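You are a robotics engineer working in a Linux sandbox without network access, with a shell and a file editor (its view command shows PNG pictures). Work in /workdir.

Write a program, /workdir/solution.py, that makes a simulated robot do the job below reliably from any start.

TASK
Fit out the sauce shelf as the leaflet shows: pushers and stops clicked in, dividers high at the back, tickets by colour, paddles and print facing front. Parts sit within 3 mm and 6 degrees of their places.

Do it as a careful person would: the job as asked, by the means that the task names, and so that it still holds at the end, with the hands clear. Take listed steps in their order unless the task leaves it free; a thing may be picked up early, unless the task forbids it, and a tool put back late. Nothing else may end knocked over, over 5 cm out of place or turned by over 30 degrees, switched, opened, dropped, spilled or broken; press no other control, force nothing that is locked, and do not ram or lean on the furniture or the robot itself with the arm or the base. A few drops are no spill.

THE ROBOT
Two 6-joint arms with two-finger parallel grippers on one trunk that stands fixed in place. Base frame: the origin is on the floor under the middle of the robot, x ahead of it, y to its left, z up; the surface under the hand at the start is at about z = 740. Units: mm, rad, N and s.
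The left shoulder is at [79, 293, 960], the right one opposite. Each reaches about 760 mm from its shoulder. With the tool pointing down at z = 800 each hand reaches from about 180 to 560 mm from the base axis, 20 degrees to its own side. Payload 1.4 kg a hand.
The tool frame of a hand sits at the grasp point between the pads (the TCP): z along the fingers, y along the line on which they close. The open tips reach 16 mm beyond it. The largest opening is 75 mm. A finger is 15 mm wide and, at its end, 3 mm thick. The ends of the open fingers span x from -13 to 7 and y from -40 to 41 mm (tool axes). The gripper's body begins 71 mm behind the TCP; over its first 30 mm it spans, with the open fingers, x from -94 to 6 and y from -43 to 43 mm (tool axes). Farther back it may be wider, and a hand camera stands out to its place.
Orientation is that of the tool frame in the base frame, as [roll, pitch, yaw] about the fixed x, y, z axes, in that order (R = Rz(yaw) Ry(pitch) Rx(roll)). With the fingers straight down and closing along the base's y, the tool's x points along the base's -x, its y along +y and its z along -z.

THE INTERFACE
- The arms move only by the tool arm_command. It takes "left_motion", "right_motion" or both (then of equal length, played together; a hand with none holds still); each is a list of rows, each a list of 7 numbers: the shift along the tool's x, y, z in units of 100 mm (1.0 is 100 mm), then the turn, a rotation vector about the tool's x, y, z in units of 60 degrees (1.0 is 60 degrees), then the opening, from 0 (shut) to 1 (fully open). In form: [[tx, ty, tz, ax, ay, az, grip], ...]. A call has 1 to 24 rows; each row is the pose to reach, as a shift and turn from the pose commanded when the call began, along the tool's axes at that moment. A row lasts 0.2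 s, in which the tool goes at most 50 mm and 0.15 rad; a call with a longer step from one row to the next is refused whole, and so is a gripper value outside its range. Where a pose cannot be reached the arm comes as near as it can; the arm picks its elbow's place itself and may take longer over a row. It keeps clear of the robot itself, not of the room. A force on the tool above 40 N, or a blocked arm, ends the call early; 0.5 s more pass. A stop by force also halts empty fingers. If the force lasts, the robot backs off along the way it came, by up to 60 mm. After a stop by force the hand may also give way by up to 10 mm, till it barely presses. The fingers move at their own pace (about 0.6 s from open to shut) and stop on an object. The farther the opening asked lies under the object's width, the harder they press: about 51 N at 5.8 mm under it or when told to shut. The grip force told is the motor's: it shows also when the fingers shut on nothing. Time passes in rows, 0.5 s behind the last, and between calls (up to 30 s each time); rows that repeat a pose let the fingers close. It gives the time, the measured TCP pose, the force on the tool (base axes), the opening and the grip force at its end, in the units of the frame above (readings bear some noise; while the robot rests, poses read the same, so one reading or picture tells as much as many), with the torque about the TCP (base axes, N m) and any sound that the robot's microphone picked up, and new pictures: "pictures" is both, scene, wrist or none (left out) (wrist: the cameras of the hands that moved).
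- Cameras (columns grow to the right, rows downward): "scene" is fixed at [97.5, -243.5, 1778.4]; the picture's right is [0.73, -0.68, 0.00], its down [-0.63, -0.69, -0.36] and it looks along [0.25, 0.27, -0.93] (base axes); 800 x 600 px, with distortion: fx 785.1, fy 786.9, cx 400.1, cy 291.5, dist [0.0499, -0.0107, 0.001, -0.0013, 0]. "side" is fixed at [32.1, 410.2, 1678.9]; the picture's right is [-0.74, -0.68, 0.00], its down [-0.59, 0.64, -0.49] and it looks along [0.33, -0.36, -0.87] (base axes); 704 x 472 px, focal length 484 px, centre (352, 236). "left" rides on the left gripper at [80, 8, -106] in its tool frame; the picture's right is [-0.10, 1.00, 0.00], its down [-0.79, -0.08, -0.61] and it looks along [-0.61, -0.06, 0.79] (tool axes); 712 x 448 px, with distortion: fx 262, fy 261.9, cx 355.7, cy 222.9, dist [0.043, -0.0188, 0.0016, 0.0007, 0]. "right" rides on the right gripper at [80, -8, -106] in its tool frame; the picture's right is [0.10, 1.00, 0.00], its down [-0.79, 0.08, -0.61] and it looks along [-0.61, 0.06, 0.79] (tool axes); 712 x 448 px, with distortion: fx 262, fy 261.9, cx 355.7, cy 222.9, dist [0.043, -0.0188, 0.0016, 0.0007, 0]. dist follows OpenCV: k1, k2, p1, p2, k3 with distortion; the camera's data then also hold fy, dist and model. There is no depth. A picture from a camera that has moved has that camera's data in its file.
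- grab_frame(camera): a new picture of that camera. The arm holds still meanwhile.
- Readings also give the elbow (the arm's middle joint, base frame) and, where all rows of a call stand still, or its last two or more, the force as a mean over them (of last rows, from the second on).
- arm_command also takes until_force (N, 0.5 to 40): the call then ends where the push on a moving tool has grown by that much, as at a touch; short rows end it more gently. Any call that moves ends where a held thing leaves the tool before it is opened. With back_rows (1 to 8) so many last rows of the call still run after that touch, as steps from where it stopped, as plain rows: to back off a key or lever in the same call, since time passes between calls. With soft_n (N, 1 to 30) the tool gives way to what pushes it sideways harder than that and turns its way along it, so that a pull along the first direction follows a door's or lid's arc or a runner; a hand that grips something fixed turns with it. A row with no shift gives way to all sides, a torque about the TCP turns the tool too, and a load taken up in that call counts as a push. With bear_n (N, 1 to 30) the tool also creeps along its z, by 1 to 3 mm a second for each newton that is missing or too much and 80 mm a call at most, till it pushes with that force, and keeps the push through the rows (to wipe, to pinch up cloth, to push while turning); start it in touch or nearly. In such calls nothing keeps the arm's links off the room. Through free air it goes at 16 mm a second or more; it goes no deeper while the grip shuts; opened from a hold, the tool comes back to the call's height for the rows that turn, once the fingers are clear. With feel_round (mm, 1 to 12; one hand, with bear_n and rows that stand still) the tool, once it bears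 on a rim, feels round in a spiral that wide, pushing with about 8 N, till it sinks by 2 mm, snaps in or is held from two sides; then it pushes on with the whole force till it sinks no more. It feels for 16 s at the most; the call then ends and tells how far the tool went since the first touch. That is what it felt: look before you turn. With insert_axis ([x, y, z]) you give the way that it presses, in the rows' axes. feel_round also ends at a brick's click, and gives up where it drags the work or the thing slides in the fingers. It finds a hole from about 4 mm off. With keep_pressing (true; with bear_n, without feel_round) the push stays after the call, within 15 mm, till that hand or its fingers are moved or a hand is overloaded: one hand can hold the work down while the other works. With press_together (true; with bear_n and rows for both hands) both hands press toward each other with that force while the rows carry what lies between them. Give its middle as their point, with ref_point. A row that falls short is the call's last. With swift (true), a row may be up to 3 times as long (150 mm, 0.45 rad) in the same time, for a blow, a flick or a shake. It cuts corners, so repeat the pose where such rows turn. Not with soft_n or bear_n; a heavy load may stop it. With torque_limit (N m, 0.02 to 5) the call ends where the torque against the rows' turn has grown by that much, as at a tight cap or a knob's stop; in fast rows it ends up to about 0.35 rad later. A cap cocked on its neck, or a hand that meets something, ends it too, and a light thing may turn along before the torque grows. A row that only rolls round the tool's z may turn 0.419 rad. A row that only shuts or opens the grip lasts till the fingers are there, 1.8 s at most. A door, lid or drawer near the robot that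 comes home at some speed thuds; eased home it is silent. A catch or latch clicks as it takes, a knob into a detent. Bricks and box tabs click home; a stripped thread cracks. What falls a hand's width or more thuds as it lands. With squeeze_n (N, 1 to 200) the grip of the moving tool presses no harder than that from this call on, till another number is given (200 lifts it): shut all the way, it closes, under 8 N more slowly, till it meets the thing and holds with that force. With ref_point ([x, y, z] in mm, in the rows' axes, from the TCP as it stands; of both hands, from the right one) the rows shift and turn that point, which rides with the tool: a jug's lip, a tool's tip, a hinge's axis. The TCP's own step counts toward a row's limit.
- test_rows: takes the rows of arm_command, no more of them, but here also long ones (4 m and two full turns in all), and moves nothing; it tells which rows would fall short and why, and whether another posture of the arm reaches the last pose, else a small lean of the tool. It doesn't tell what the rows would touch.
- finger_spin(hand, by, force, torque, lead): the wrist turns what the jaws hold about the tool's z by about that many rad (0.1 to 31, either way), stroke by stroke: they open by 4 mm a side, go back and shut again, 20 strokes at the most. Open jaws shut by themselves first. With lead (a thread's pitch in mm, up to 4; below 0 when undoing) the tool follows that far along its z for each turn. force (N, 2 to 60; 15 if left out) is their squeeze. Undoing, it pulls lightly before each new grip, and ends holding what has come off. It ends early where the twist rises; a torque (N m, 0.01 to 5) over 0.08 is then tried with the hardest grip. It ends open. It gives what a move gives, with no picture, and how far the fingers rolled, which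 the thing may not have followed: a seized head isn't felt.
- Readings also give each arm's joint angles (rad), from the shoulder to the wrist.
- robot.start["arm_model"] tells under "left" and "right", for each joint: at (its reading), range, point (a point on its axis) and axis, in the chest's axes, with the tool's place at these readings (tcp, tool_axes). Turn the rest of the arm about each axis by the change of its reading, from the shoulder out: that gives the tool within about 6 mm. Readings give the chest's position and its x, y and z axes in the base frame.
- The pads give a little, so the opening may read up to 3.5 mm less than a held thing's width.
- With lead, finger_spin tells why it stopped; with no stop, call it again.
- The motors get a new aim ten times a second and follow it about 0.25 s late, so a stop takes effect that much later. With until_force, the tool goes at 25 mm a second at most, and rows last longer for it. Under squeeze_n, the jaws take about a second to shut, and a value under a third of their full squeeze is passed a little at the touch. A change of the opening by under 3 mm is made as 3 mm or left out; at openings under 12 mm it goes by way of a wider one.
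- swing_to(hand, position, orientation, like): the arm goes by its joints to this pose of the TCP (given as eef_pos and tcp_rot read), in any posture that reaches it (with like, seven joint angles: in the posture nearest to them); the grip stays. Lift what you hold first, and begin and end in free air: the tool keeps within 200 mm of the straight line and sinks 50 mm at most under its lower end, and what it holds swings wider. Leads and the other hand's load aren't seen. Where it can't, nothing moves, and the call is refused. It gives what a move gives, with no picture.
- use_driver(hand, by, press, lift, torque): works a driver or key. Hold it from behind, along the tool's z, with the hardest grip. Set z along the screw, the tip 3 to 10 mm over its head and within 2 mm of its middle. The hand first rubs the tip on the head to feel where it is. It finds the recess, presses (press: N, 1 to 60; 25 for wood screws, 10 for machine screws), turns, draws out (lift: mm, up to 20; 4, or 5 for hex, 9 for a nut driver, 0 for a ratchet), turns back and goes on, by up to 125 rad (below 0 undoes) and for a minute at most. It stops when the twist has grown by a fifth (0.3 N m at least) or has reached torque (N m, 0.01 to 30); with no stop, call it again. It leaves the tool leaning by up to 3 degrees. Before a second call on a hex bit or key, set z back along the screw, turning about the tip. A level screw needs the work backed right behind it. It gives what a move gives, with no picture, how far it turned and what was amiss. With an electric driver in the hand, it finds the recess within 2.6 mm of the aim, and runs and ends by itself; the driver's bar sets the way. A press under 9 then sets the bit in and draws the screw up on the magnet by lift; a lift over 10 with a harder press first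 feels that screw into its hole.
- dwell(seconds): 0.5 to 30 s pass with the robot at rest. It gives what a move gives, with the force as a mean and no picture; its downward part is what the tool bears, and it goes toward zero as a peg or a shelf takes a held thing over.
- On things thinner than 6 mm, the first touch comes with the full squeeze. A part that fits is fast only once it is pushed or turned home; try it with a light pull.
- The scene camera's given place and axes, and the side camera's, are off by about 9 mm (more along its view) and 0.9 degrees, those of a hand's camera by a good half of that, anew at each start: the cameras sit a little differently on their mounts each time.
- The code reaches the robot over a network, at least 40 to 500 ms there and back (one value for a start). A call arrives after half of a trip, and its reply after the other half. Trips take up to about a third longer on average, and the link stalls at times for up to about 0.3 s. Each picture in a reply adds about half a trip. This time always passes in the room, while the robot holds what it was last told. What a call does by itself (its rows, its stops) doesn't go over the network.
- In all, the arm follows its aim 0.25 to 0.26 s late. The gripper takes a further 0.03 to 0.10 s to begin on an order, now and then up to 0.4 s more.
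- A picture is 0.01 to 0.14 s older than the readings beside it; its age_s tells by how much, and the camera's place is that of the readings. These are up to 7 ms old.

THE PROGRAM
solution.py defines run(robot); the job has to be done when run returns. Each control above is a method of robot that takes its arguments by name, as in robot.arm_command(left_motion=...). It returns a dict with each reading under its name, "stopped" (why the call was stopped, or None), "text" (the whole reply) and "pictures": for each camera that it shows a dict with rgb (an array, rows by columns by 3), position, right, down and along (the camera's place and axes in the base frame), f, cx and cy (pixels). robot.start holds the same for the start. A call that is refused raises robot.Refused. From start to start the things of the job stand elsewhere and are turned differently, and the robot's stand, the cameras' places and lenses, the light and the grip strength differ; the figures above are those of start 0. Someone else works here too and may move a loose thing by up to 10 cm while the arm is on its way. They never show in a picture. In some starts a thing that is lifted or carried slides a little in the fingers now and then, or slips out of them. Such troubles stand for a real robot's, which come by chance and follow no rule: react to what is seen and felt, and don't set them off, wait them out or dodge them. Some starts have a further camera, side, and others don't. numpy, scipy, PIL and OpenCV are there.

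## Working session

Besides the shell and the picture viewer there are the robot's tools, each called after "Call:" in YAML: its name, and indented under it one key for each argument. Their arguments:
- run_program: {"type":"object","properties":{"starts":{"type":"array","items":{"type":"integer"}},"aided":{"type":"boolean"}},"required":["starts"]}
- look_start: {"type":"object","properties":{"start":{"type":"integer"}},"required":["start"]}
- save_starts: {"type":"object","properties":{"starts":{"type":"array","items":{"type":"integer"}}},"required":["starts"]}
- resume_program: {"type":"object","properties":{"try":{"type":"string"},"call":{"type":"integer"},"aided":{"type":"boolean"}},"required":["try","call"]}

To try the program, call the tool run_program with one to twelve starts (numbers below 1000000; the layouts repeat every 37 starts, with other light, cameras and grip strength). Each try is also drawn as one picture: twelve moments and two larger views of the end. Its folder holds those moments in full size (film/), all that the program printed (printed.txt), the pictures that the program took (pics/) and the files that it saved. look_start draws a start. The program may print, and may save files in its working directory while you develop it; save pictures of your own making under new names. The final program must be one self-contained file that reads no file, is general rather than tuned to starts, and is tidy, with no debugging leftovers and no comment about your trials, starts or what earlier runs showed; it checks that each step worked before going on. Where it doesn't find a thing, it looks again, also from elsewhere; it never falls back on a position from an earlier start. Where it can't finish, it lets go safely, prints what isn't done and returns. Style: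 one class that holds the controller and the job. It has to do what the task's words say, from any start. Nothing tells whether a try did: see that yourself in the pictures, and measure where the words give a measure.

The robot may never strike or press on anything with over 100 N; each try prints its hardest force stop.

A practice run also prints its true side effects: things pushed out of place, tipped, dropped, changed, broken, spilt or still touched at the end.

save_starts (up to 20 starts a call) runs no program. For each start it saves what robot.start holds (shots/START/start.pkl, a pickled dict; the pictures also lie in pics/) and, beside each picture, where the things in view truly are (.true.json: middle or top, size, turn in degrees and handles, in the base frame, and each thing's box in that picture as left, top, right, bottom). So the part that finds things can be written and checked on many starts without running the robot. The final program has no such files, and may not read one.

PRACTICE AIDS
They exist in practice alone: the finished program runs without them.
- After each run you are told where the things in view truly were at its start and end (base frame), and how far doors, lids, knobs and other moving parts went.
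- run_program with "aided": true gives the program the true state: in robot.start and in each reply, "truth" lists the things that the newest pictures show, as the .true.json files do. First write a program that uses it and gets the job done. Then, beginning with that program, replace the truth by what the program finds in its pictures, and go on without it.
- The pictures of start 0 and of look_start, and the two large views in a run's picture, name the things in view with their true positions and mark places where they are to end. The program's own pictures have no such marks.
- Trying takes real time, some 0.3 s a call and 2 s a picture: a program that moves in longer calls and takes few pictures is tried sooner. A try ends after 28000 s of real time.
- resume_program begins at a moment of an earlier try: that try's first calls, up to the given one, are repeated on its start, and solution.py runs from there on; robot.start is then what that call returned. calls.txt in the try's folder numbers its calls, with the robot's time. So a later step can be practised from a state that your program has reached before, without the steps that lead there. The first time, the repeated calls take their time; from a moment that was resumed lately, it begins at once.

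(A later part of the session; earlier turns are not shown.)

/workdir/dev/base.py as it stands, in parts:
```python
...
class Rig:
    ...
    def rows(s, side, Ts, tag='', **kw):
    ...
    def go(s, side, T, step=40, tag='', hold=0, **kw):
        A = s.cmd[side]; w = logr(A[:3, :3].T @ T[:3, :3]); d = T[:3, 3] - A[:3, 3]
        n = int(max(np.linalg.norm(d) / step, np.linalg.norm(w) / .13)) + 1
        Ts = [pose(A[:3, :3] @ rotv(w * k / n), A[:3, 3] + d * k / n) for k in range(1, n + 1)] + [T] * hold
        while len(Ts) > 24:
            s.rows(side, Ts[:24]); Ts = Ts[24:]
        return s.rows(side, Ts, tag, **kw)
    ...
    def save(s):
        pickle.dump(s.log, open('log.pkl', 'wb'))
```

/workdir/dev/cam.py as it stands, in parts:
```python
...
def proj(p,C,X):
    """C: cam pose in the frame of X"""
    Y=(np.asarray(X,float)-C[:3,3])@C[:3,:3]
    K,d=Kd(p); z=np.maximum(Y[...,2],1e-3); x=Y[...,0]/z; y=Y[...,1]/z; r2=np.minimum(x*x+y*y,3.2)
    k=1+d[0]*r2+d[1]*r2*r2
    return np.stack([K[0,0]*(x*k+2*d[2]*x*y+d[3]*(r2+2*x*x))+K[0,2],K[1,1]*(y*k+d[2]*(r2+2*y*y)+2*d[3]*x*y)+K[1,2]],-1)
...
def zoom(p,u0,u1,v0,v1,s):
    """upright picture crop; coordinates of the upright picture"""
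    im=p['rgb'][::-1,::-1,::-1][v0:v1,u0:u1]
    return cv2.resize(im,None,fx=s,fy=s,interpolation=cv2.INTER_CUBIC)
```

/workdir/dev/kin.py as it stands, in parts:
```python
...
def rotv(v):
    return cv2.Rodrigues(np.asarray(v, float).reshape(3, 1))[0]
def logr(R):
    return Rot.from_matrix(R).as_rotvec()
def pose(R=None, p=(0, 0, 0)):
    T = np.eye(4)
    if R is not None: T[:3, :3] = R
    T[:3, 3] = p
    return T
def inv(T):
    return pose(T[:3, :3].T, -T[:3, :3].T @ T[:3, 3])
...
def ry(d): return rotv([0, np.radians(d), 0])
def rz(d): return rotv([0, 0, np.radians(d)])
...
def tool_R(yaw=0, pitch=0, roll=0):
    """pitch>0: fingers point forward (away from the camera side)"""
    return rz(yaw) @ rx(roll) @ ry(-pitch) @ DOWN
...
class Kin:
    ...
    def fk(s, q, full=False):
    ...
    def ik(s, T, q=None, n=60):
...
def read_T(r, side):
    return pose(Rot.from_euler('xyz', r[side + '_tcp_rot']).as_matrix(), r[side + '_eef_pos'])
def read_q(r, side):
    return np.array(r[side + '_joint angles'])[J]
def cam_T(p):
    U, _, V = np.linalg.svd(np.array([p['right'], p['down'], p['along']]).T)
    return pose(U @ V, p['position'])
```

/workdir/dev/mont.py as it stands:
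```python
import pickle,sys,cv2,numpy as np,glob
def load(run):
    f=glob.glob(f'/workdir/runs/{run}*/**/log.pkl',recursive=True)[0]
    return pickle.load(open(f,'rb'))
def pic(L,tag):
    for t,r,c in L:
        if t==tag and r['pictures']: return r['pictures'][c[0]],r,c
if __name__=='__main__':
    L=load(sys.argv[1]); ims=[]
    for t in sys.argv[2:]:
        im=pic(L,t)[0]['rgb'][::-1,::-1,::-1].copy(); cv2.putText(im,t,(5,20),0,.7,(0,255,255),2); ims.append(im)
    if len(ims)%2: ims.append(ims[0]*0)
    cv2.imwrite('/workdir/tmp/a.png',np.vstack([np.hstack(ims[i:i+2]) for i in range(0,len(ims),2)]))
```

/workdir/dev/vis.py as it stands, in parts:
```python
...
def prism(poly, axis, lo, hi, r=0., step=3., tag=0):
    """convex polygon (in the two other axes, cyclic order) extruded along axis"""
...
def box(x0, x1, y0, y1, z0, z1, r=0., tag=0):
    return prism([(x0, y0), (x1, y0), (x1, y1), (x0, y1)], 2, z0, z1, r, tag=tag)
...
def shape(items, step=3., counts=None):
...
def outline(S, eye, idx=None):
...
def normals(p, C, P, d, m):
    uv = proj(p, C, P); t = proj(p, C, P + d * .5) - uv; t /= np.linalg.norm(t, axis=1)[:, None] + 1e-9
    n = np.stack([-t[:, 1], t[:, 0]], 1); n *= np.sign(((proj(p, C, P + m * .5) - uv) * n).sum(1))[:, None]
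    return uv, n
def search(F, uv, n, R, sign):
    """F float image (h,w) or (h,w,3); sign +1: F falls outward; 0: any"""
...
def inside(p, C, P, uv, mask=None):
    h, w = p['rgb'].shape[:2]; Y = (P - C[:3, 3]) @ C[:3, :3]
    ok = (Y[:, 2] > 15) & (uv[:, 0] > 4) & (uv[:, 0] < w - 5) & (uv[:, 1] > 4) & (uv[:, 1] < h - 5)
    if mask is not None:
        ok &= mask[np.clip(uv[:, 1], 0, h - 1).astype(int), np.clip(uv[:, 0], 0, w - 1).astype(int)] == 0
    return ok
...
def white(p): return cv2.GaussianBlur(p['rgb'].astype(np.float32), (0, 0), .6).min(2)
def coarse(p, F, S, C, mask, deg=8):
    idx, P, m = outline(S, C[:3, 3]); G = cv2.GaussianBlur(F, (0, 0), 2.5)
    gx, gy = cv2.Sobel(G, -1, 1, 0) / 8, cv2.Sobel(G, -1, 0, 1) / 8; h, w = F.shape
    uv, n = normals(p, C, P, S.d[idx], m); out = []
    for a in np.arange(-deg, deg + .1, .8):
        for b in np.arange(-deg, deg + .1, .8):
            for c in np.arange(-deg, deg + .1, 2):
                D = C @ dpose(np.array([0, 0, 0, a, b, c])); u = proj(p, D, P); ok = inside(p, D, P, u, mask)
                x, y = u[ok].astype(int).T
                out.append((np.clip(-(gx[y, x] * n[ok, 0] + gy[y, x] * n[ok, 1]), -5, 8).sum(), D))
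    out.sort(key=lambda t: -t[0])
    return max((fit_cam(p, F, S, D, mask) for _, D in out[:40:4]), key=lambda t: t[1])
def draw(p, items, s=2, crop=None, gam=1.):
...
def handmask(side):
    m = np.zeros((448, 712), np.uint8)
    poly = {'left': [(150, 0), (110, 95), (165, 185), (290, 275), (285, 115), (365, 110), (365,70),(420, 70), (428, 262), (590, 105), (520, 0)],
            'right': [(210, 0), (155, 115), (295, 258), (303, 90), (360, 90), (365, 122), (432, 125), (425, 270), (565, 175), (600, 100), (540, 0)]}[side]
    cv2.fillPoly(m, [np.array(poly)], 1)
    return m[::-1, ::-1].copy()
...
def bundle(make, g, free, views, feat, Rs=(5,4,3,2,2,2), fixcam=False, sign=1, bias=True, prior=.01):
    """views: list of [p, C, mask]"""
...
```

View /workdir/tmp/a.png

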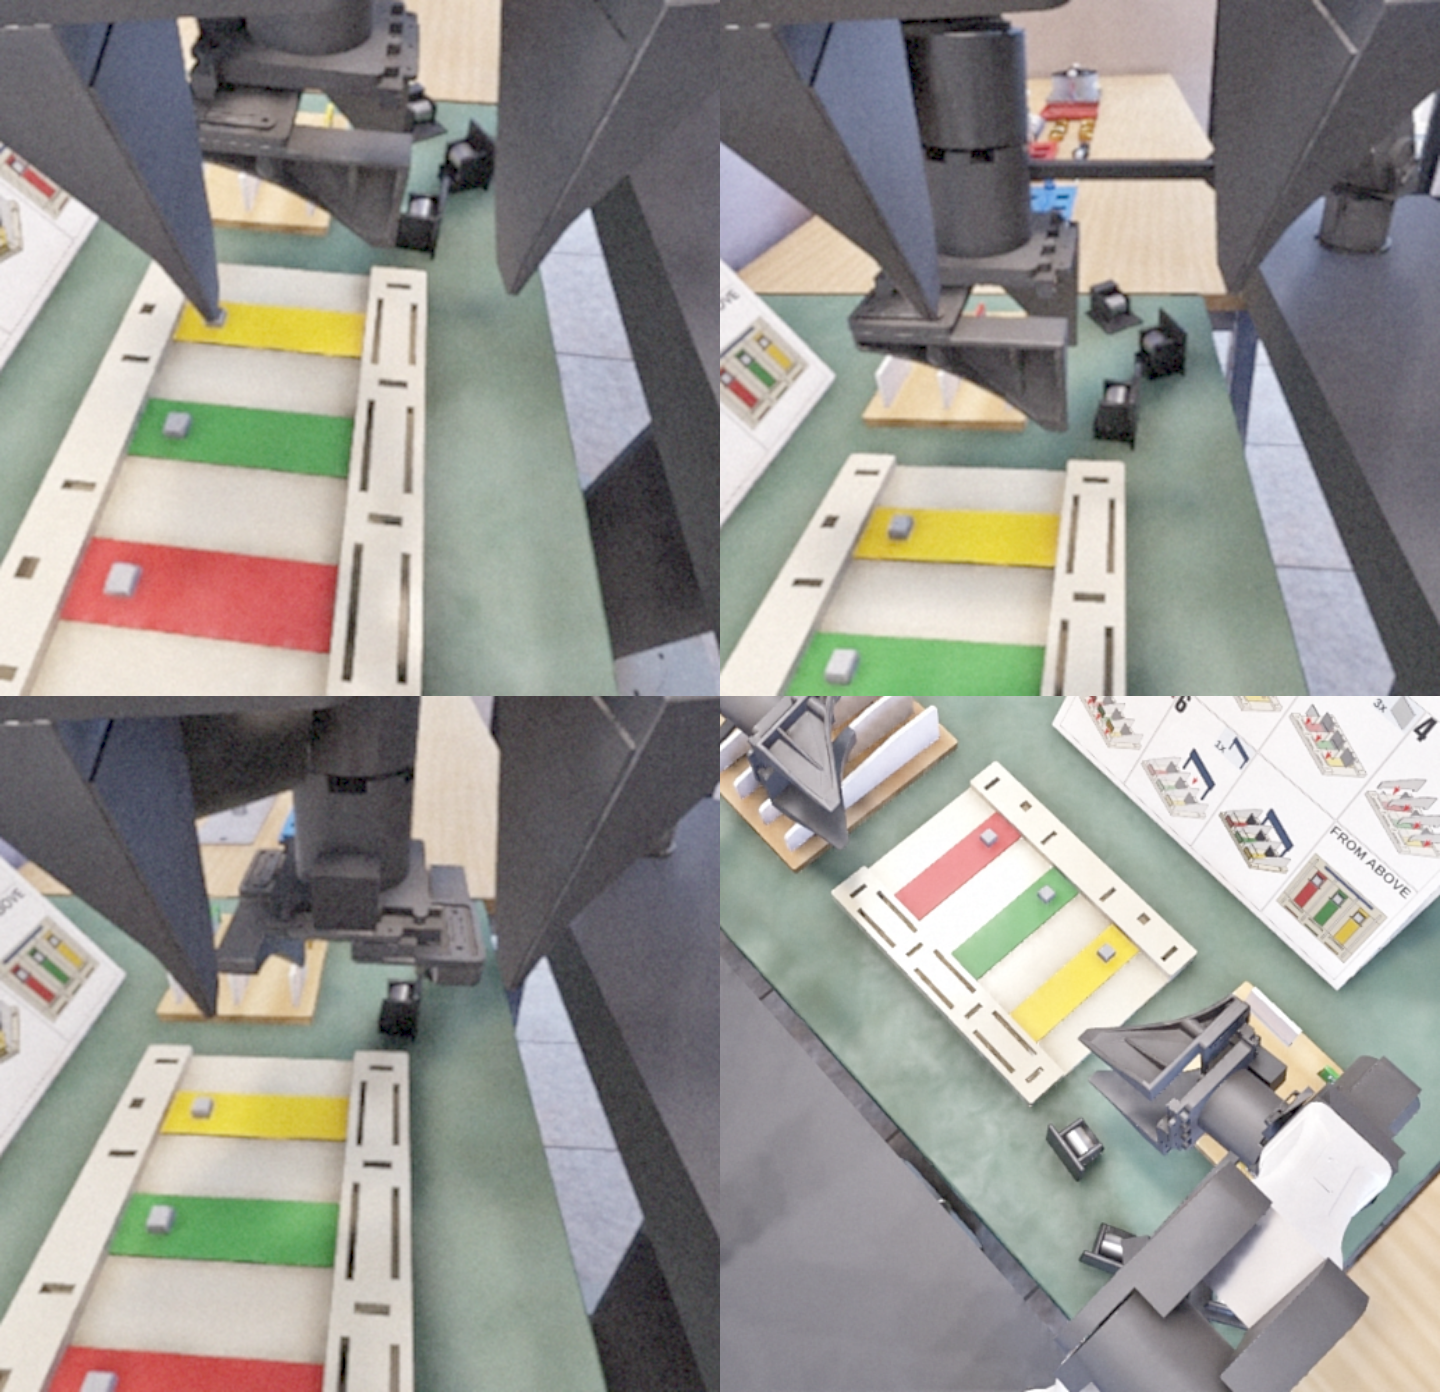

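View /workdir/runs/006_start0/film.png

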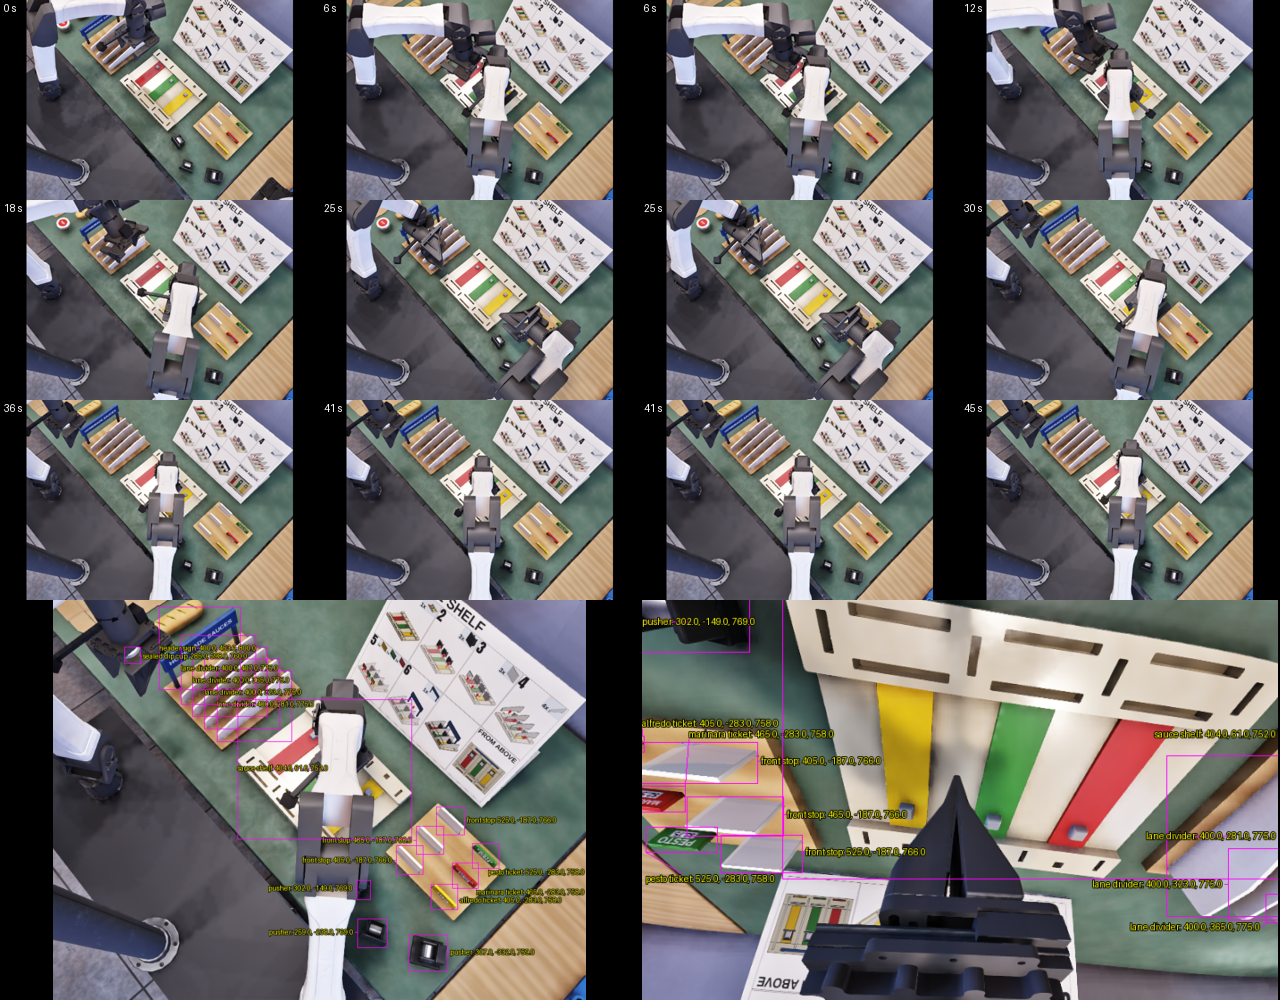

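```bash
cd /workdir && cat >> dev/vis.py <<'E'
PU = dict(pt=5., bw=17., bh=16., cx=13., ch=44., cw=17., ct=4., r=1.5, rb=.3, kr=12., kx=-1., kz=29., kw=11.)
def pusher(g=PU, counts=None):
    g = NS(**g); f = -22 + g.pt
    it = [box(-22, f, -26, 26, 0, 58, g.r), box(f - 2, 17, -g.bw, g.bw, 0, g.bh, g.rb), box(f - 2, g.cx, g.cw - g.ct, g.cw, g.bh - 3, g.ch, g.r), box(f - 2, g.cx, -g.cw, g.ct - g.cw, g.bh - 3, g.ch, g.r)]
    a = np.arange(12) * np.pi / 6
    it.append((prism(np.c_[g.kx + g.kr * np.cos(a), g.kz + g.kr * np.sin(a)], 1, -g.kw, g.kw)[0], []))
    return shape(it, 1.5, counts)
def dark(p): return -cv2.GaussianBlur(p['rgb'][:, :, 1].astype(np.float32), (0, 0), .6)
def colour(p): return cv2.GaussianBlur(p['rgb'].astype(np.float32), (0, 0), .6)
def pusher_T(t):
    c = np.array(t['centre'])
    R = rz(t['yaw'] + 90) @ (ry(-90) if t['tilt'] else np.eye(3))
    return pose(R, c - R @ [-2.5, 0, 29])
RR = dict(x0=-85., x1=85., y0=-88., y1=88., h=12., r=1., sy=48., ty=-48., pr=.7, sh=52., th=36.)
def rackR(g=RR, counts=None):
    g = NS(**g); it = [box(g.x0, g.x1, g.y0, g.y1, 0, g.h, g.r)]
    for x in (-60, 0, 60):
        it += [box(x - 2.5, x + 2.5, g.sy - 30, g.sy + 30, g.h, g.sh, g.pr, 2), box(x - 2.5, x + 2.5, g.ty - 28, g.ty + 28, g.h, g.th, g.pr, 2)]
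    return shape(it, 2, counts)
RL = dict(x0=-115., x1=115., y0=-25., y1=195., h=12., r=1., pr=1., f=35., k=55., sh=80., ly=88., lw=10., hr=1.5, st=10., dh=69., hh=120.)
def rackL(g=RL, counts=None):
    g = NS(**g); it = [box(g.x0, g.x1, g.y0, g.y1, 0, g.h, g.r)]
    for y in (0, 42, 84, 126):
        it.append(prism([(-104, g.h), (104, g.h), (104, g.dh), (g.k, g.dh), (-104, g.f)], 1, y - 2.5, y + 2.5, g.pr, tag=2))
    it.append(box(-100, 100, 172 - g.st / 2, 172 + g.st / 2, g.sh, g.hh, g.hr, 2))
    it += [box(x - g.lw / 2, x + g.lw / 2, 172 - g.lw / 2, 172 + g.lw / 2, 0, g.sh + 3, g.hr, 2) for x in (-g.ly, g.ly)]
    return shape(it, 3, counts)
E
sed -i 's/^def coarse(p, F, S, C, mask, deg=8):/def coarse(p, F, S, C, mask, deg=6):/' dev/vis.py
cat > tmp/t8.py <<'E'
import sys; sys.path.insert(0,'dev')
from vis import *
L=load('004'); Cs=pickle.load(open('tmp/c004b.pkl','rb')); W=pose(None,[410,60,740])
def guess(p,side):
    C=cam_T(p); return pose(rotv(np.radians([-2.2,-1.3,.3] if side=='right' else [1.2,.6,-1.2]))@C[:3,:3],C[:3,3]+([0,5,-4] if side=='right' else [3,3,-7]))
S=pusher(); V=[]
for t in 'push1 push2 push3 push4 push5 push6'.split():
    p=pic(L,t)[0]
    for th in L[0][1]['truth']:
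        if th['name']!='pusher': continue
        C=inv(pusher_T(th))@guess(p,'right'); idx,P,m=outline(S,C[:3,3])
        if inside(p,C,P,proj(p,C,P),handmask('right')).mean()<.9 or np.linalg.norm(C[:3,3])>240: continue
        C,q,sd=coarse(p,dark(p),S,C,handmask('right'),3.2); print(t,q,sd)
        if q>.6: V.append([p,C,handmask('right')])
g=bundle(pusher,PU,'pt bw bh cx ch cw ct r rb'.split(),V,dark,prior=1)
ims=[draw(v[0],[(pusher(g),v[1])],3,(400,400),.55) for v in V[:4]]
V=[[pic(L,t)[0],inv(pose(None,[465,-235,740]))@guess(pic(L,t)[0],'right'),handmask('right')] for t in 'push1 push2 push4 rackR1 rackR2 shelfR1'.split()]
g=bundle(rackR,RR,'x0 x1 y0 y1'.split(),V,colour,Rs=(12,10,8,6,5,4),sign=0,prior=1,bias=False)
g=bundle(rackR,g,'x0 x1 y0 y1 h r pr th'.split(),V,colour,Rs=(4,3,3,2,2),sign=0,prior=1,bias=False)
im2=[draw(V[4][0],[(rackR(g),V[4][1])],2,(800,600))]
V=[[pic(L,t)[0],inv(pose(None,[400,281,740]))@(W@Cs[t] if t in Cs else guess(pic(L,t)[0],'left')),handmask('left')] for t in 'rackL1 rackL2 rackL3 rackL4 shelfL1'.split()]
g=bundle(rackL,RL,'x0 x1 y0 y1 f k sh'.split(),V,colour,Rs=(10,8,6,5,4),sign=0,prior=1,bias=False)
g=bundle(rackL,g,[k for k in RL if k!='dh'],V,colour,Rs=(4,3,3,2,2),sign=0,prior=1,bias=False)
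im2.append(draw(V[3][0],[(rackL(g),V[3][1])],2,(800,600)))
cv2.imwrite('tmp/a.png',np.vstack([np.hstack(ims),np.hstack(im2)]))
E
python3 tmp/t8.py | grep -v bias
```

```text
push2 0.9325153374233128 0.21517448035061568
push3 0.9590909090909091 0.2050528901166325
push4 0.7262569832402235 0.37999475067256566
push4 0.8021978021978022 0.2915651112610432
push5 0.9340659340659341 0.1871359476375436
push6 0.9810126582278481 0.27577756902028017
0.93/0.26 1.00/0.17 0.74/0.42 0.84/0.28 0.93/0.18 1.00/0.19
pt=4.78(0.06), bw=16.79(0.04), bh=15.84(0.13), cx=12.23(0.06), ch=43.70(0.09), cw=17.04(0.03), ct=4.76(0.08), r=1.91(0.09), rb=0.25(0.13)
0.90/0.40 0.87/0.37 0.33/0.56 0.75/0.43 0.72/0.48 0.87/0.43
x0=-78.17(0.02), x1=80.07(0.06), y0=-92.33(0.03), y1=92.18(0.03)
0.93/0.27 0.94/0.27 0.39/0.52 0.92/0.31 0.96/0.26 0.98/0.28
x0=-77.51(0.04), x1=78.49(0.09), y0=-92.15(0.04), y1=91.98(0.06), h=10.37(0.05), r=-1.66(0.10), pr=0.73(0.03), th=35.50(0.04)
0.94/0.29 0.95/0.34 0.82/0.33 0.62/0.39 0.92/0.24
x0=-111.22(0.04), x1=115.96(0.07), y0=-21.25(0.03), y1=189.74(0.04), f=40.89(0.05), k=51.82(0.16), sh=78.58(0.03)
0.97/0.23 0.96/0.28 0.83/0.30 0.66/0.37 0.94/0.24
x0=-111.22(0.06), x1=115.50(0.11), y0=-21.17(0.05), y1=189.12(0.08), h=12.89(0.08), r=1.09(0.16), pr=-0.15(0.06), f=40.53(0.07), k=52.70(0.18), sh=78.37(0.07), ly=88.31(0.05), lw=9.82(0.10), hr=0.85(0.17), st=8.75(0.14), hh=120.02(0.07)
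```

View /workdir/tmp/a.png

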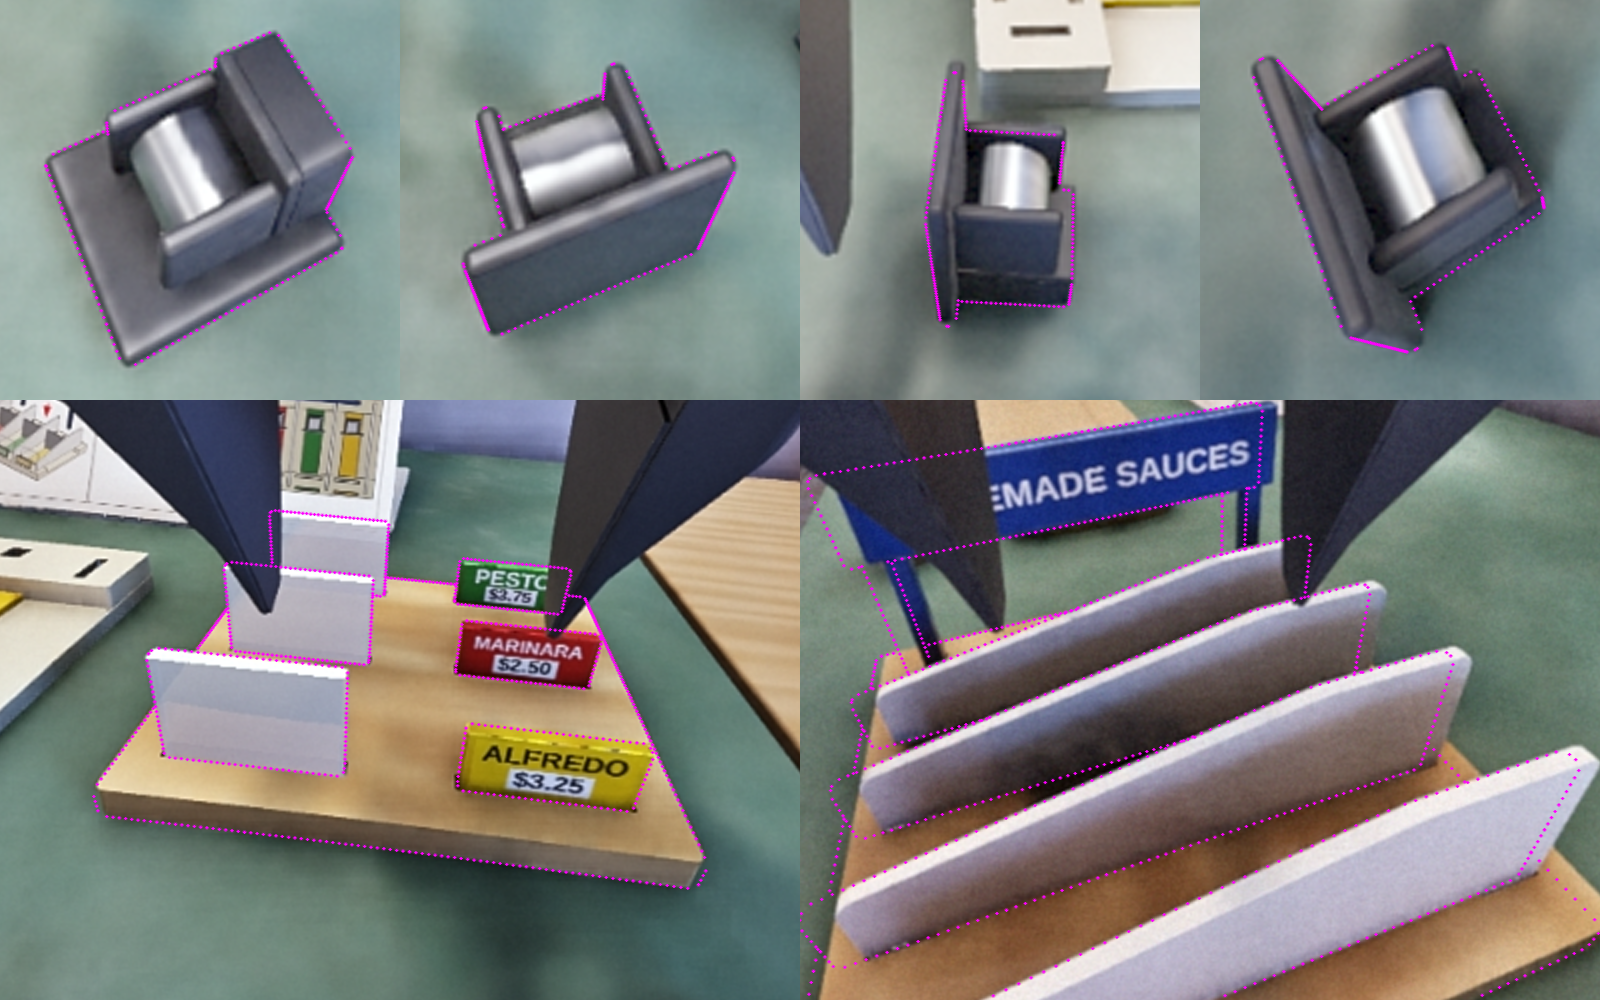

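```bash
cd /workdir && cat > dev/e4.py <<'E'
def run(robot):
    g = Rig(robot)
    P = lambda x, y, z, yaw=0, pitch=0, roll=0: pose(tool_R(yaw, pitch, roll), [x, y, z])
    try:
        for side, home in (('left', P(280, 440, 960)), ('right', None)):
            g.go(side, P(330, 60, 930, 0, -10)); g.go(side, P(330, 60, 830, 0, -25))
            for o in (1, .8, .6, .4, .2, 0):
                g.grip[side] = o
                g.rows(side, [g.cmd[side]] * 2, f'{side}{o}', pictures='wrist'); print(g.r[side + '_finger_gap'])
            g.go(side, P(330, 60, 930, 0, 0))
            if home is not None: g.go(side, home)
        K = g.kin['right']; KP = np.array([80, 80, 80, 10, 10, 10.])
        for T in (P(260, -60, 775, 0, 25), P(570, -110, 775, 0, 30), P(260, 100, 775, 0, 30)):
            g.go('right', pose(T[:3, :3], T[:3, 3] + [0, 0, 100])); g.go('right', T)
            g.go('right', pose(T[:3, :3], T[:3, 3] - [0, 0, 26]), step=4)
            q = K.ik(read_T(g.r, 'right'), read_q(g.r, 'right'))[0]; Jm = K.fk(q, True)[1]
            f0 = 0
            for f in (2, 5, 10, 15, 20, 15, 10, 5, 2):
                g.rows('right', [K.fk(q + Jm[:3].T @ [0, 0, -a / 1000] / KP) for a in np.linspace(f0, f, 5)[1:].tolist() + [f, f]], 'press'); f0 = f
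                print(f, g.r['right_eef_pos'], g.r['right_contact_force'], g.r['right_ft_torque'], np.round((read_q(g.r, 'right') - q) * 1000), g.cmd['right'][:3, 3])
                if g.r['stopped']: break
            g.go('right', pose(T[:3, :3], T[:3, 3] + [0, 0, 100]))
    except Exception as e:
        import traceback; traceback.print_exc(); print(repr(e))
    g.save()
E
cat dev/kin.py dev/base.py dev/e4.py > solution.py
```

```text
(no output)
```

Call:
run_program:
  starts: [0]
  aided: true

```text
start 0: the program ran to its end; ended at 30 s after 23 calls; force stops 0; side effects: none; picture: runs/007_start0/film.png
truly, at the start (base frame, mm): lane divider middle [400.0, 281.0, 775.0], turned -90.0 degrees; lane divider middle [400.0, 323.0, 775.0], turned -90.0 degrees; lane divider middle [400.0, 365.0, 775.0], turned -90.0 degrees; lane divider middle [400.0, 407.0, 775.0], turned -90.0 degrees; marinara ticket middle [465.0, -283.0, 758.0], turned -90.0 degrees; pesto ticket middle [525.0, -283.0, 758.0], turned -90.0 degrees; alfredo ticket middle [405.0, -283.0, 758.0], turned -90.0 degrees; header sign middle [400.0, 453.0, 800.0], turned 0.0 degrees; pusher middle [302.0, -149.0, 769.0], turned -97.0 degrees; front stop middle [405.0, -187.0, 766.0], turned -90.0 degrees; pusher middle [259.0, -238.0, 769.0], turned -63.0 degrees; front stop middle [465.0, -187.0, 766.0], turned -90.0 degrees; pusher middle [307.0, -332.0, 759.0], turned -147.0 degrees; front stop middle [525.0, -187.0, 766.0], turned -90.0 degrees; sauce shelf middle [410.0, 60.0, 752.0], turned -90.0 degrees; punch carrier middle [445.0, -685.0, 751.0], turned -90.0 degrees
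truly, at the end (base frame, mm): lane divider middle [400.0, 281.0, 775.0], turned -90.0 degrees; lane divider middle [400.0, 323.0, 775.0], turned -90.0 degrees; lane divider middle [400.0, 365.0, 775.0], turned -90.0 degrees; lane divider middle [400.0, 407.0, 775.0], turned -90.0 degrees; marinara ticket middle [465.0, -283.0, 758.0], turned -90.0 degrees; pesto ticket middle [525.0, -283.0, 758.0], turned -90.0 degrees; alfredo ticket middle [405.0, -283.0, 758.0], turned -90.0 degrees; header sign middle [400.0, 453.0, 800.0], turned 0.0 degrees; pusher middle [302.0, -149.0, 769.0], turned -97.0 degrees; front stop middle [405.0, -187.0, 766.0], turned -90.0 degrees; pusher middle [259.0, -238.0, 769.0], turned -63.0 degrees; front stop middle [465.0, -187.0, 766.0], turned -90.0 degrees; pusher middle [307.0, -332.0, 759.0], turned -147.0 degrees; front stop middle [525.0, -187.0, 766.0], turned -90.0 degrees; sauce shelf middle [410.0, 60.0, 752.0], turned -90.0 degrees; sealed dip cup middle [285.0, 598.0, 760.0], turned -90.0 degrees
75.0
60.1
45.0
30.1
14.9
0.0
75.0
60.1
45.0
30.1
14.9
0.0
Traceback (most recent call last):
  File "solution.py", line 108, in run
    g.rows('right', [K.fk(q + Jm[:3].T @ [0, 0, -a / 1000] / KP) for a in np.linspace(f0, f, 5)[1:].tolist() + [f, f]], 'press'); f0 = f
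    ~~~~~~^^^^^^^^^^^^^^^^^^^^^^^^^^^^^^^^^^^^^^^^^^^^^^^^^^^^^^^^^^^^^^^^^^^^^^^^^^^^^^^^^^^^^^^^^^^^^^^^^^^^^^^^^^^^^^^^^^^^^^
  File "solution.py", line 71, in rows
    s.r = s.robot.arm_command(**{side + '_motion': rows}, **kw)
          ~~~~~~~~~~~~~~~~~~~^^^^^^^^^^^^^^^^^^^^^^^^^^^^^^^^^^
Refused: row 1 steps farther than a row can; nothing moved
Refused('row 1 steps farther than a row can; nothing moved')
```

```bash
cd /workdir && python3 - <<'E'
import sys; sys.path.insert(0,'/workdir/dev')
from cam import *
L=load('007')
for t,r,c in L[-4:]:
    print(c[1][:3,3],r['right_eef_pos'],r['right_tcp_rot'],r['right_joint angles'],r['stopped'],[l for l in r['text'].split('\n') if not l.startswith(('left_','right_','chest','t:'))])
L6=load('006')
for t,r,c in L6[2:3]:
    print(c[1][:3,3],r['stopped'],[l for l in r['text'].split('\n') if not l.startswith(('left_','right_','chest','t:'))], list(r))
g=lambda im:(255*(im/255.)**.6).astype(np.uint8)
a=[zoom(pic(L,t)[0],110,610,30,290,2) for t in ('left1','right1')]
b=[zoom(pic(L,t)[0],230,490,30,290,2) for t in ('left0','right0')]
cv2.imwrite('/workdir/tmp/a.png',g(np.hstack([np.vstack(a),np.vstack(b)])))
E
```

```text
[330.  60. 930.] [323.4, 0.9, 935.7] [3.142, 0.01, -3.138] [0.778, 0.634, 0.0, 1.162, 1.337, 1.578, 0.775] None ["right joints allow a turn about the tool's z of: [1.222, -2.967]"]
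[260. -60. 875.] [251.4, -117.0, 881.2] [3.136, 0.445, -3.14] [0.852, -0.12, 0.0, 2.344, 0.607, 1.897, 0.798] None ["right joints allow a turn about the tool's z of: [1.222, -3.142]"]
[260. -60. 775.] [255.0, -113.4, 808.4] [3.119, 0.459, 3.131] [0.85, 0.073, 0.0, 2.512, 0.227, 1.897, 0.799] None ["right hand out of reach, approached as far as the arm can: row 3 (row 3: the arm would meet the robot's body; short by 21.0 mm and 0.0 rad)", "right joints allow a turn about the tool's z of: [1.222, -1.745]"]
[260. -60. 749.] [254.3, -114.0, 808.0] [3.121, 0.459, 3.133] [0.85, 0.073, 0.0, 2.515, 0.225, 1.897, 0.799] None ["right hand out of reach, approached as far as the arm can: row 1 (row 1: the arm would meet the robot's body; short by 3.0 mm and 0.0 rad)", "right joints allow a turn about the tool's z of: [1.222, -1.745]"]
[ 330.   90. 1020.] None ['left hand out of reach, approached as far as the arm can: row 12 (row 12: the arm would meet the other arm; short by 5.0 mm and 0.07 rad)', "left joints allow a turn about the tool's z of: [1.222, -0.873]", 'the right forearm leant on something, up to 4 N'] ['stopped', 'text', 't', 'left_eef_pos', 'left_tcp_rot', 'left_contact_force', 'left_ft_torque', 'left_finger_gap', 'left_gripper_force', 'left_joint angles', 'left_elbow', 'left hand out of reach, approached as far as the arm can', 'right_eef_pos', 'right_tcp_rot', 'right_contact_force', 'right_ft_torque', 'right_finger_gap', 'right_gripper_force', 'right_joint angles', 'right_elbow', "left joints allow a turn about the tool's z of", 'the right forearm leant on something, up to 4 N', 'chest position', 'chest axes', 'truth', 'pictures']
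```

View /workdir/tmp/a.png

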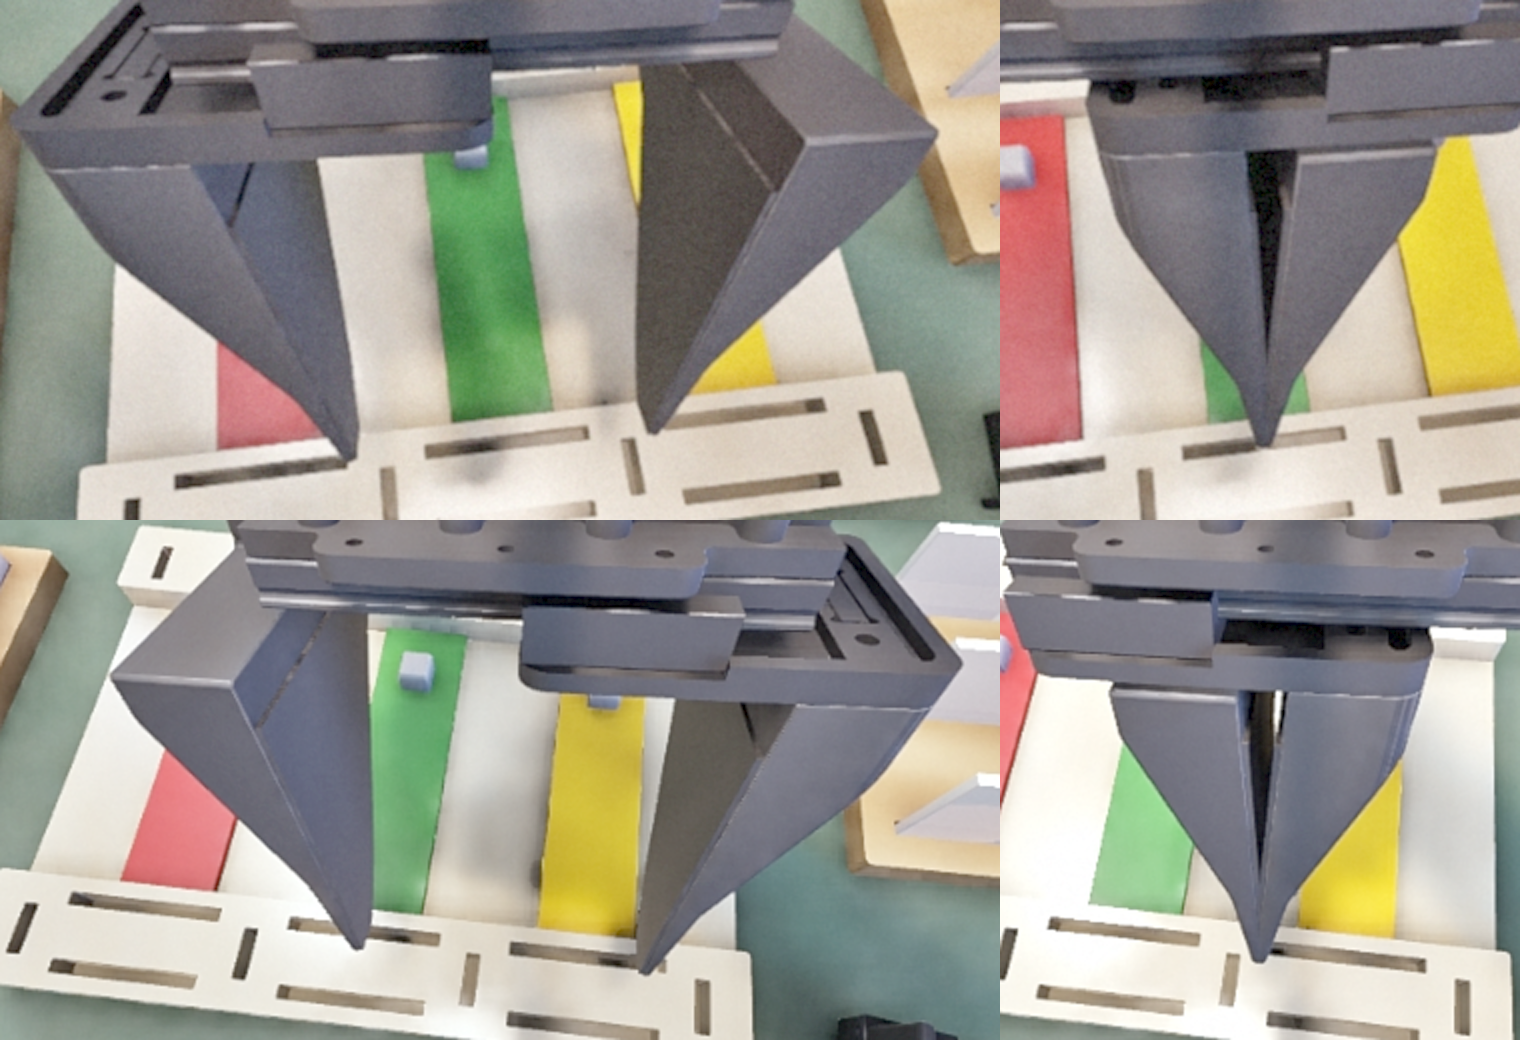

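```bash
cd /workdir && cat >> dev/vis.py <<'E'
FI = dict(xf=4., zt=16., t0=1., t1=4., z1=-3., t2=20., z2=-48., w0=7., z0=15., w1=38., z3=-15., w2=70., z4=-48., i1=1., i2=2.)
def fingers(gap, g=FI, counts=None):
    g = NS(**g); E = []; h = gap / 2
    for s in (-1, 1):
        o = [(g.xf, h + g.t0, g.zt), (g.xf, h + g.t1, g.z1), (g.xf, h + g.t2, g.z2)]
        b = [(g.xf - g.w0, h, g.z0), (g.xf - g.w1, h + g.i1, g.z3), (g.xf - g.w2, h + g.i2, g.z4)]
        for line, n in ((o, (0, s, 0)), (b, (0, -s, 0)), ([(g.xf, h - .8, g.zt), (g.xf, h + 1.6, g.zt)], (0, 0, 1))):
            if line is b and gap < 28: continue
            P = np.array(line) * [1, s, 1]; n = np.array(n, float)
            E += [(P[i], P[i + 1], n, n, 0, 1) for i in range(len(P) - 1)]
    return shape([(None, E)], 1.2, counts)
E
cat > tmp/t9.py <<'E'
import sys; sys.path.insert(0,'dev')
from vis import *
from scipy.optimize import least_squares
L=load('007'); X0={}
SS=[pickle.load(open(f'shots/{i}/start.pkl','rb')) for i in range(40)]
for side in ('left','right'):
    Xs=[inv(read_T(s,side))@cam_T(s['pictures'][side]) for s in SS]
    X0[side]=pose(Rot.from_matrix([x[:3,:3] for x in Xs]).mean().as_matrix(),np.mean([x[:3,3] for x in Xs],0)); print(X0[side][:3,3],np.std([x[:3,3] for x in Xs],0))
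free='t0 t1 z1 t2 w0 w1 w2'.split(); g=dict(FI); x=np.r_[[g[k] for k in free],np.zeros(12)]; n=len(free)
def cam(side,x): o=n+6*(side=='right'); return pose(rotv(np.radians(x[o+3:o+6]))@X0[side][:3,:3],X0[side][:3,3]+x[o:o+3])
for R in (14,12,10,8,6,4,3,2,2):
    obs=[]
    for side in X0:
        for o in (1,.8,.6,.4,.2,0):
            p=pic(L,f'{side}{o}')[0]; S=fingers(75*o,g); C=cam(side,x); idx,P,m=outline(S,C[:3,3]); uv,nn=normals(p,C,P,S.d[idx],m)
            e,gr=search(dark(p),uv,nn,R,1); obs.append((side,o,p,S.counts,uv+nn*e[:,None],nn,np.clip(gr/12,0,1)))
    def res(x):
        gg={**g,**dict(zip(free,x))}
        return np.concatenate([((proj(p,cam(side,x),fingers(75*o,gg,c).p)-t)*nn).sum(1)*w for side,o,p,c,t,nn,w in obs]+[x[n+3:n+6]*6,x[n+9:]*6,(x[:n]-[FI[k] for k in free])*.2])
    r=least_squares(res,x,loss='cauchy',f_scale=R/4,max_nfev=4); x=r.x; g.update(zip(free,x))
print({k:round(float(v),1) for k,v in g.items()},x[n:],np.median(np.abs(r.fun)))
S=fingers(75,g); pickle.dump(g,open('tmp/fi.pkl','wb'))
for side in X0:
    D=[]
    for s in SS:
        p=s['pictures'][side]; y=np.zeros(6); F=dark(p)
        cm=lambda y:pose(rotv(np.radians(y[3:]))@X0[side][:3,:3],X0[side][:3,3]+y[:3])
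        for R in (16,12,8,6,4,3,2):
            C=cm(y); idx,P,m=outline(S,C[:3,3]); uv,nn=normals(p,C,P,S.d[idx],m); e,gr=search(F,uv,nn,R,1); t=uv+nn*e[:,None]; w=np.clip(gr/12,0,1)
            r=least_squares(lambda y:np.r_[((proj(p,cm(y),P)-t)*nn).sum(1)*w,y[3:]*1],y,loss='cauchy',f_scale=R/4,max_nfev=5); y=r.x
        D.append(np.r_[y,(np.abs(e)<1).mean()])
    D=np.array(D); print(side,np.median(D,0),D.mean(0),D.std(0),D[0],np.sort(D[:,6])[:5])
E
python3 tmp/t9.py
cat > dev/e5.py <<'E'
def run(robot):
    g = Rig(robot)
    P = lambda x, y, z, yaw=0, pitch=0, roll=0: pose(tool_R(yaw, pitch, roll), [x, y, z])
    def test(side, Ts):
        C = inv(g.cmd[side]); rows = []
        for T in Ts:
            D = C @ T
            rows.append([*map(float, D[:3, 3] / 100), *map(float, logr(D[:3, :3]) / (np.pi / 3)), 1])
        return robot.test_rows(**{side + '_motion': rows})
    try:
        g.go('left', P(280, 440, 960)); g.go('right', P(330, -300, 900))
        for y in (-450, -150, 0):
            for z, pitch in ((780, 0), (780, 25), (780, 45), (830, 25), (860, 45), (900, 45)):
                r = test('right', [P(340 - 8 * k, y, z, 0, pitch) for k in range(24)])
                print(y, z, pitch, r['text'][:130].replace('\n', '|') if (y, z, pitch) != (-150, 780, 25) else r)
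        K = g.kin['right']; KP = np.array([80, 80, 80, 10, 10, 10.]); g.grip['right'] = 0
        for T in (P(570, -110, 775, 0, 30), P(400, 16, 783, 0, 0), P(400, 16, 783, 0, 40)):
            g.go('right', pose(T[:3, :3], T[:3, 3] + [0, 0, 100])); g.go('right', T)
            g.go('right', pose(T[:3, :3], T[:3, 3] - [0, 0, 26]), step=4)
            q = K.ik(read_T(g.r, 'right'), read_q(g.r, 'right'))[0]; Jm = K.fk(q, True)[1]
            f0 = 0
            for f in (2, 5, 10, 15, 20, 15, 10, 5, 2):
                g.rows('right', [K.fk(q + Jm[:3].T @ [0, 0, -a / 1000] / KP) for a in np.linspace(f0, f, 5)[1:].tolist() + [f, f]], 'press'); f0 = f
                print(f, g.r['right_eef_pos'], g.r['right_contact_force'], g.r['right_ft_torque'], np.round((read_q(g.r, 'right') - q) * 1000), g.cmd['right'][:3, 3], 'reach' in g.r['text'])
                if g.r['stopped']: break
            g.go('right', pose(T[:3, :3], T[:3, 3] + [0, 0, 100]))
    except Exception as e:
        import traceback; traceback.print_exc(); print(repr(e))
    g.save()
E
cat dev/kin.py dev/base.py dev/e5.py > solution.py
```

```text
[  79.87    8.78 -106.67] [0.31 0.17 0.27]
[  80.33   -7.51 -105.94] [0.17 0.17 0.17]
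{'xf': 4.0, 'zt': 16.0, 't0': 2.8, 't1': 5.8, 'z1': -6.5, 't2': 21.9, 'z2': -48.0, 'w0': 16.1, 'z0': 15.0, 'w1': 41.1, 'z3': -15.0, 'w2': 66.7, 'z4': -48.0, 'i1': 1.0, 'i2': 2.0} [-8.19  0.24  7.36 -0.51  0.85 -0.11 -4.32  1.52  0.34 -0.03  1.25 -0.31] 0.2851258720916412
left [-4.26 -1.01  1.94 -0.17  0.74  0.16  0.92] [-4.08 -0.94  2.   -0.27  0.7   0.09  0.91] [5.18 3.12 3.85 0.74 0.73 0.57 0.04] [-7.53  0.4   7.43 -0.56  0.54  0.03  0.92] [0.72 0.88 0.88 0.89 0.9 ]
right [-4.42 -2.04  2.46 -0.2   0.7  -0.39  0.9 ] [-4.45 -2.2   3.5  -0.55  0.12 -0.6   0.88] [6.09 7.9  8.92 2.22 3.42 2.8  0.08] [-4.35  0.01  0.18 -0.29  1.34 -0.79  0.92] [0.51 0.57 0.83 0.83 0.83]
```

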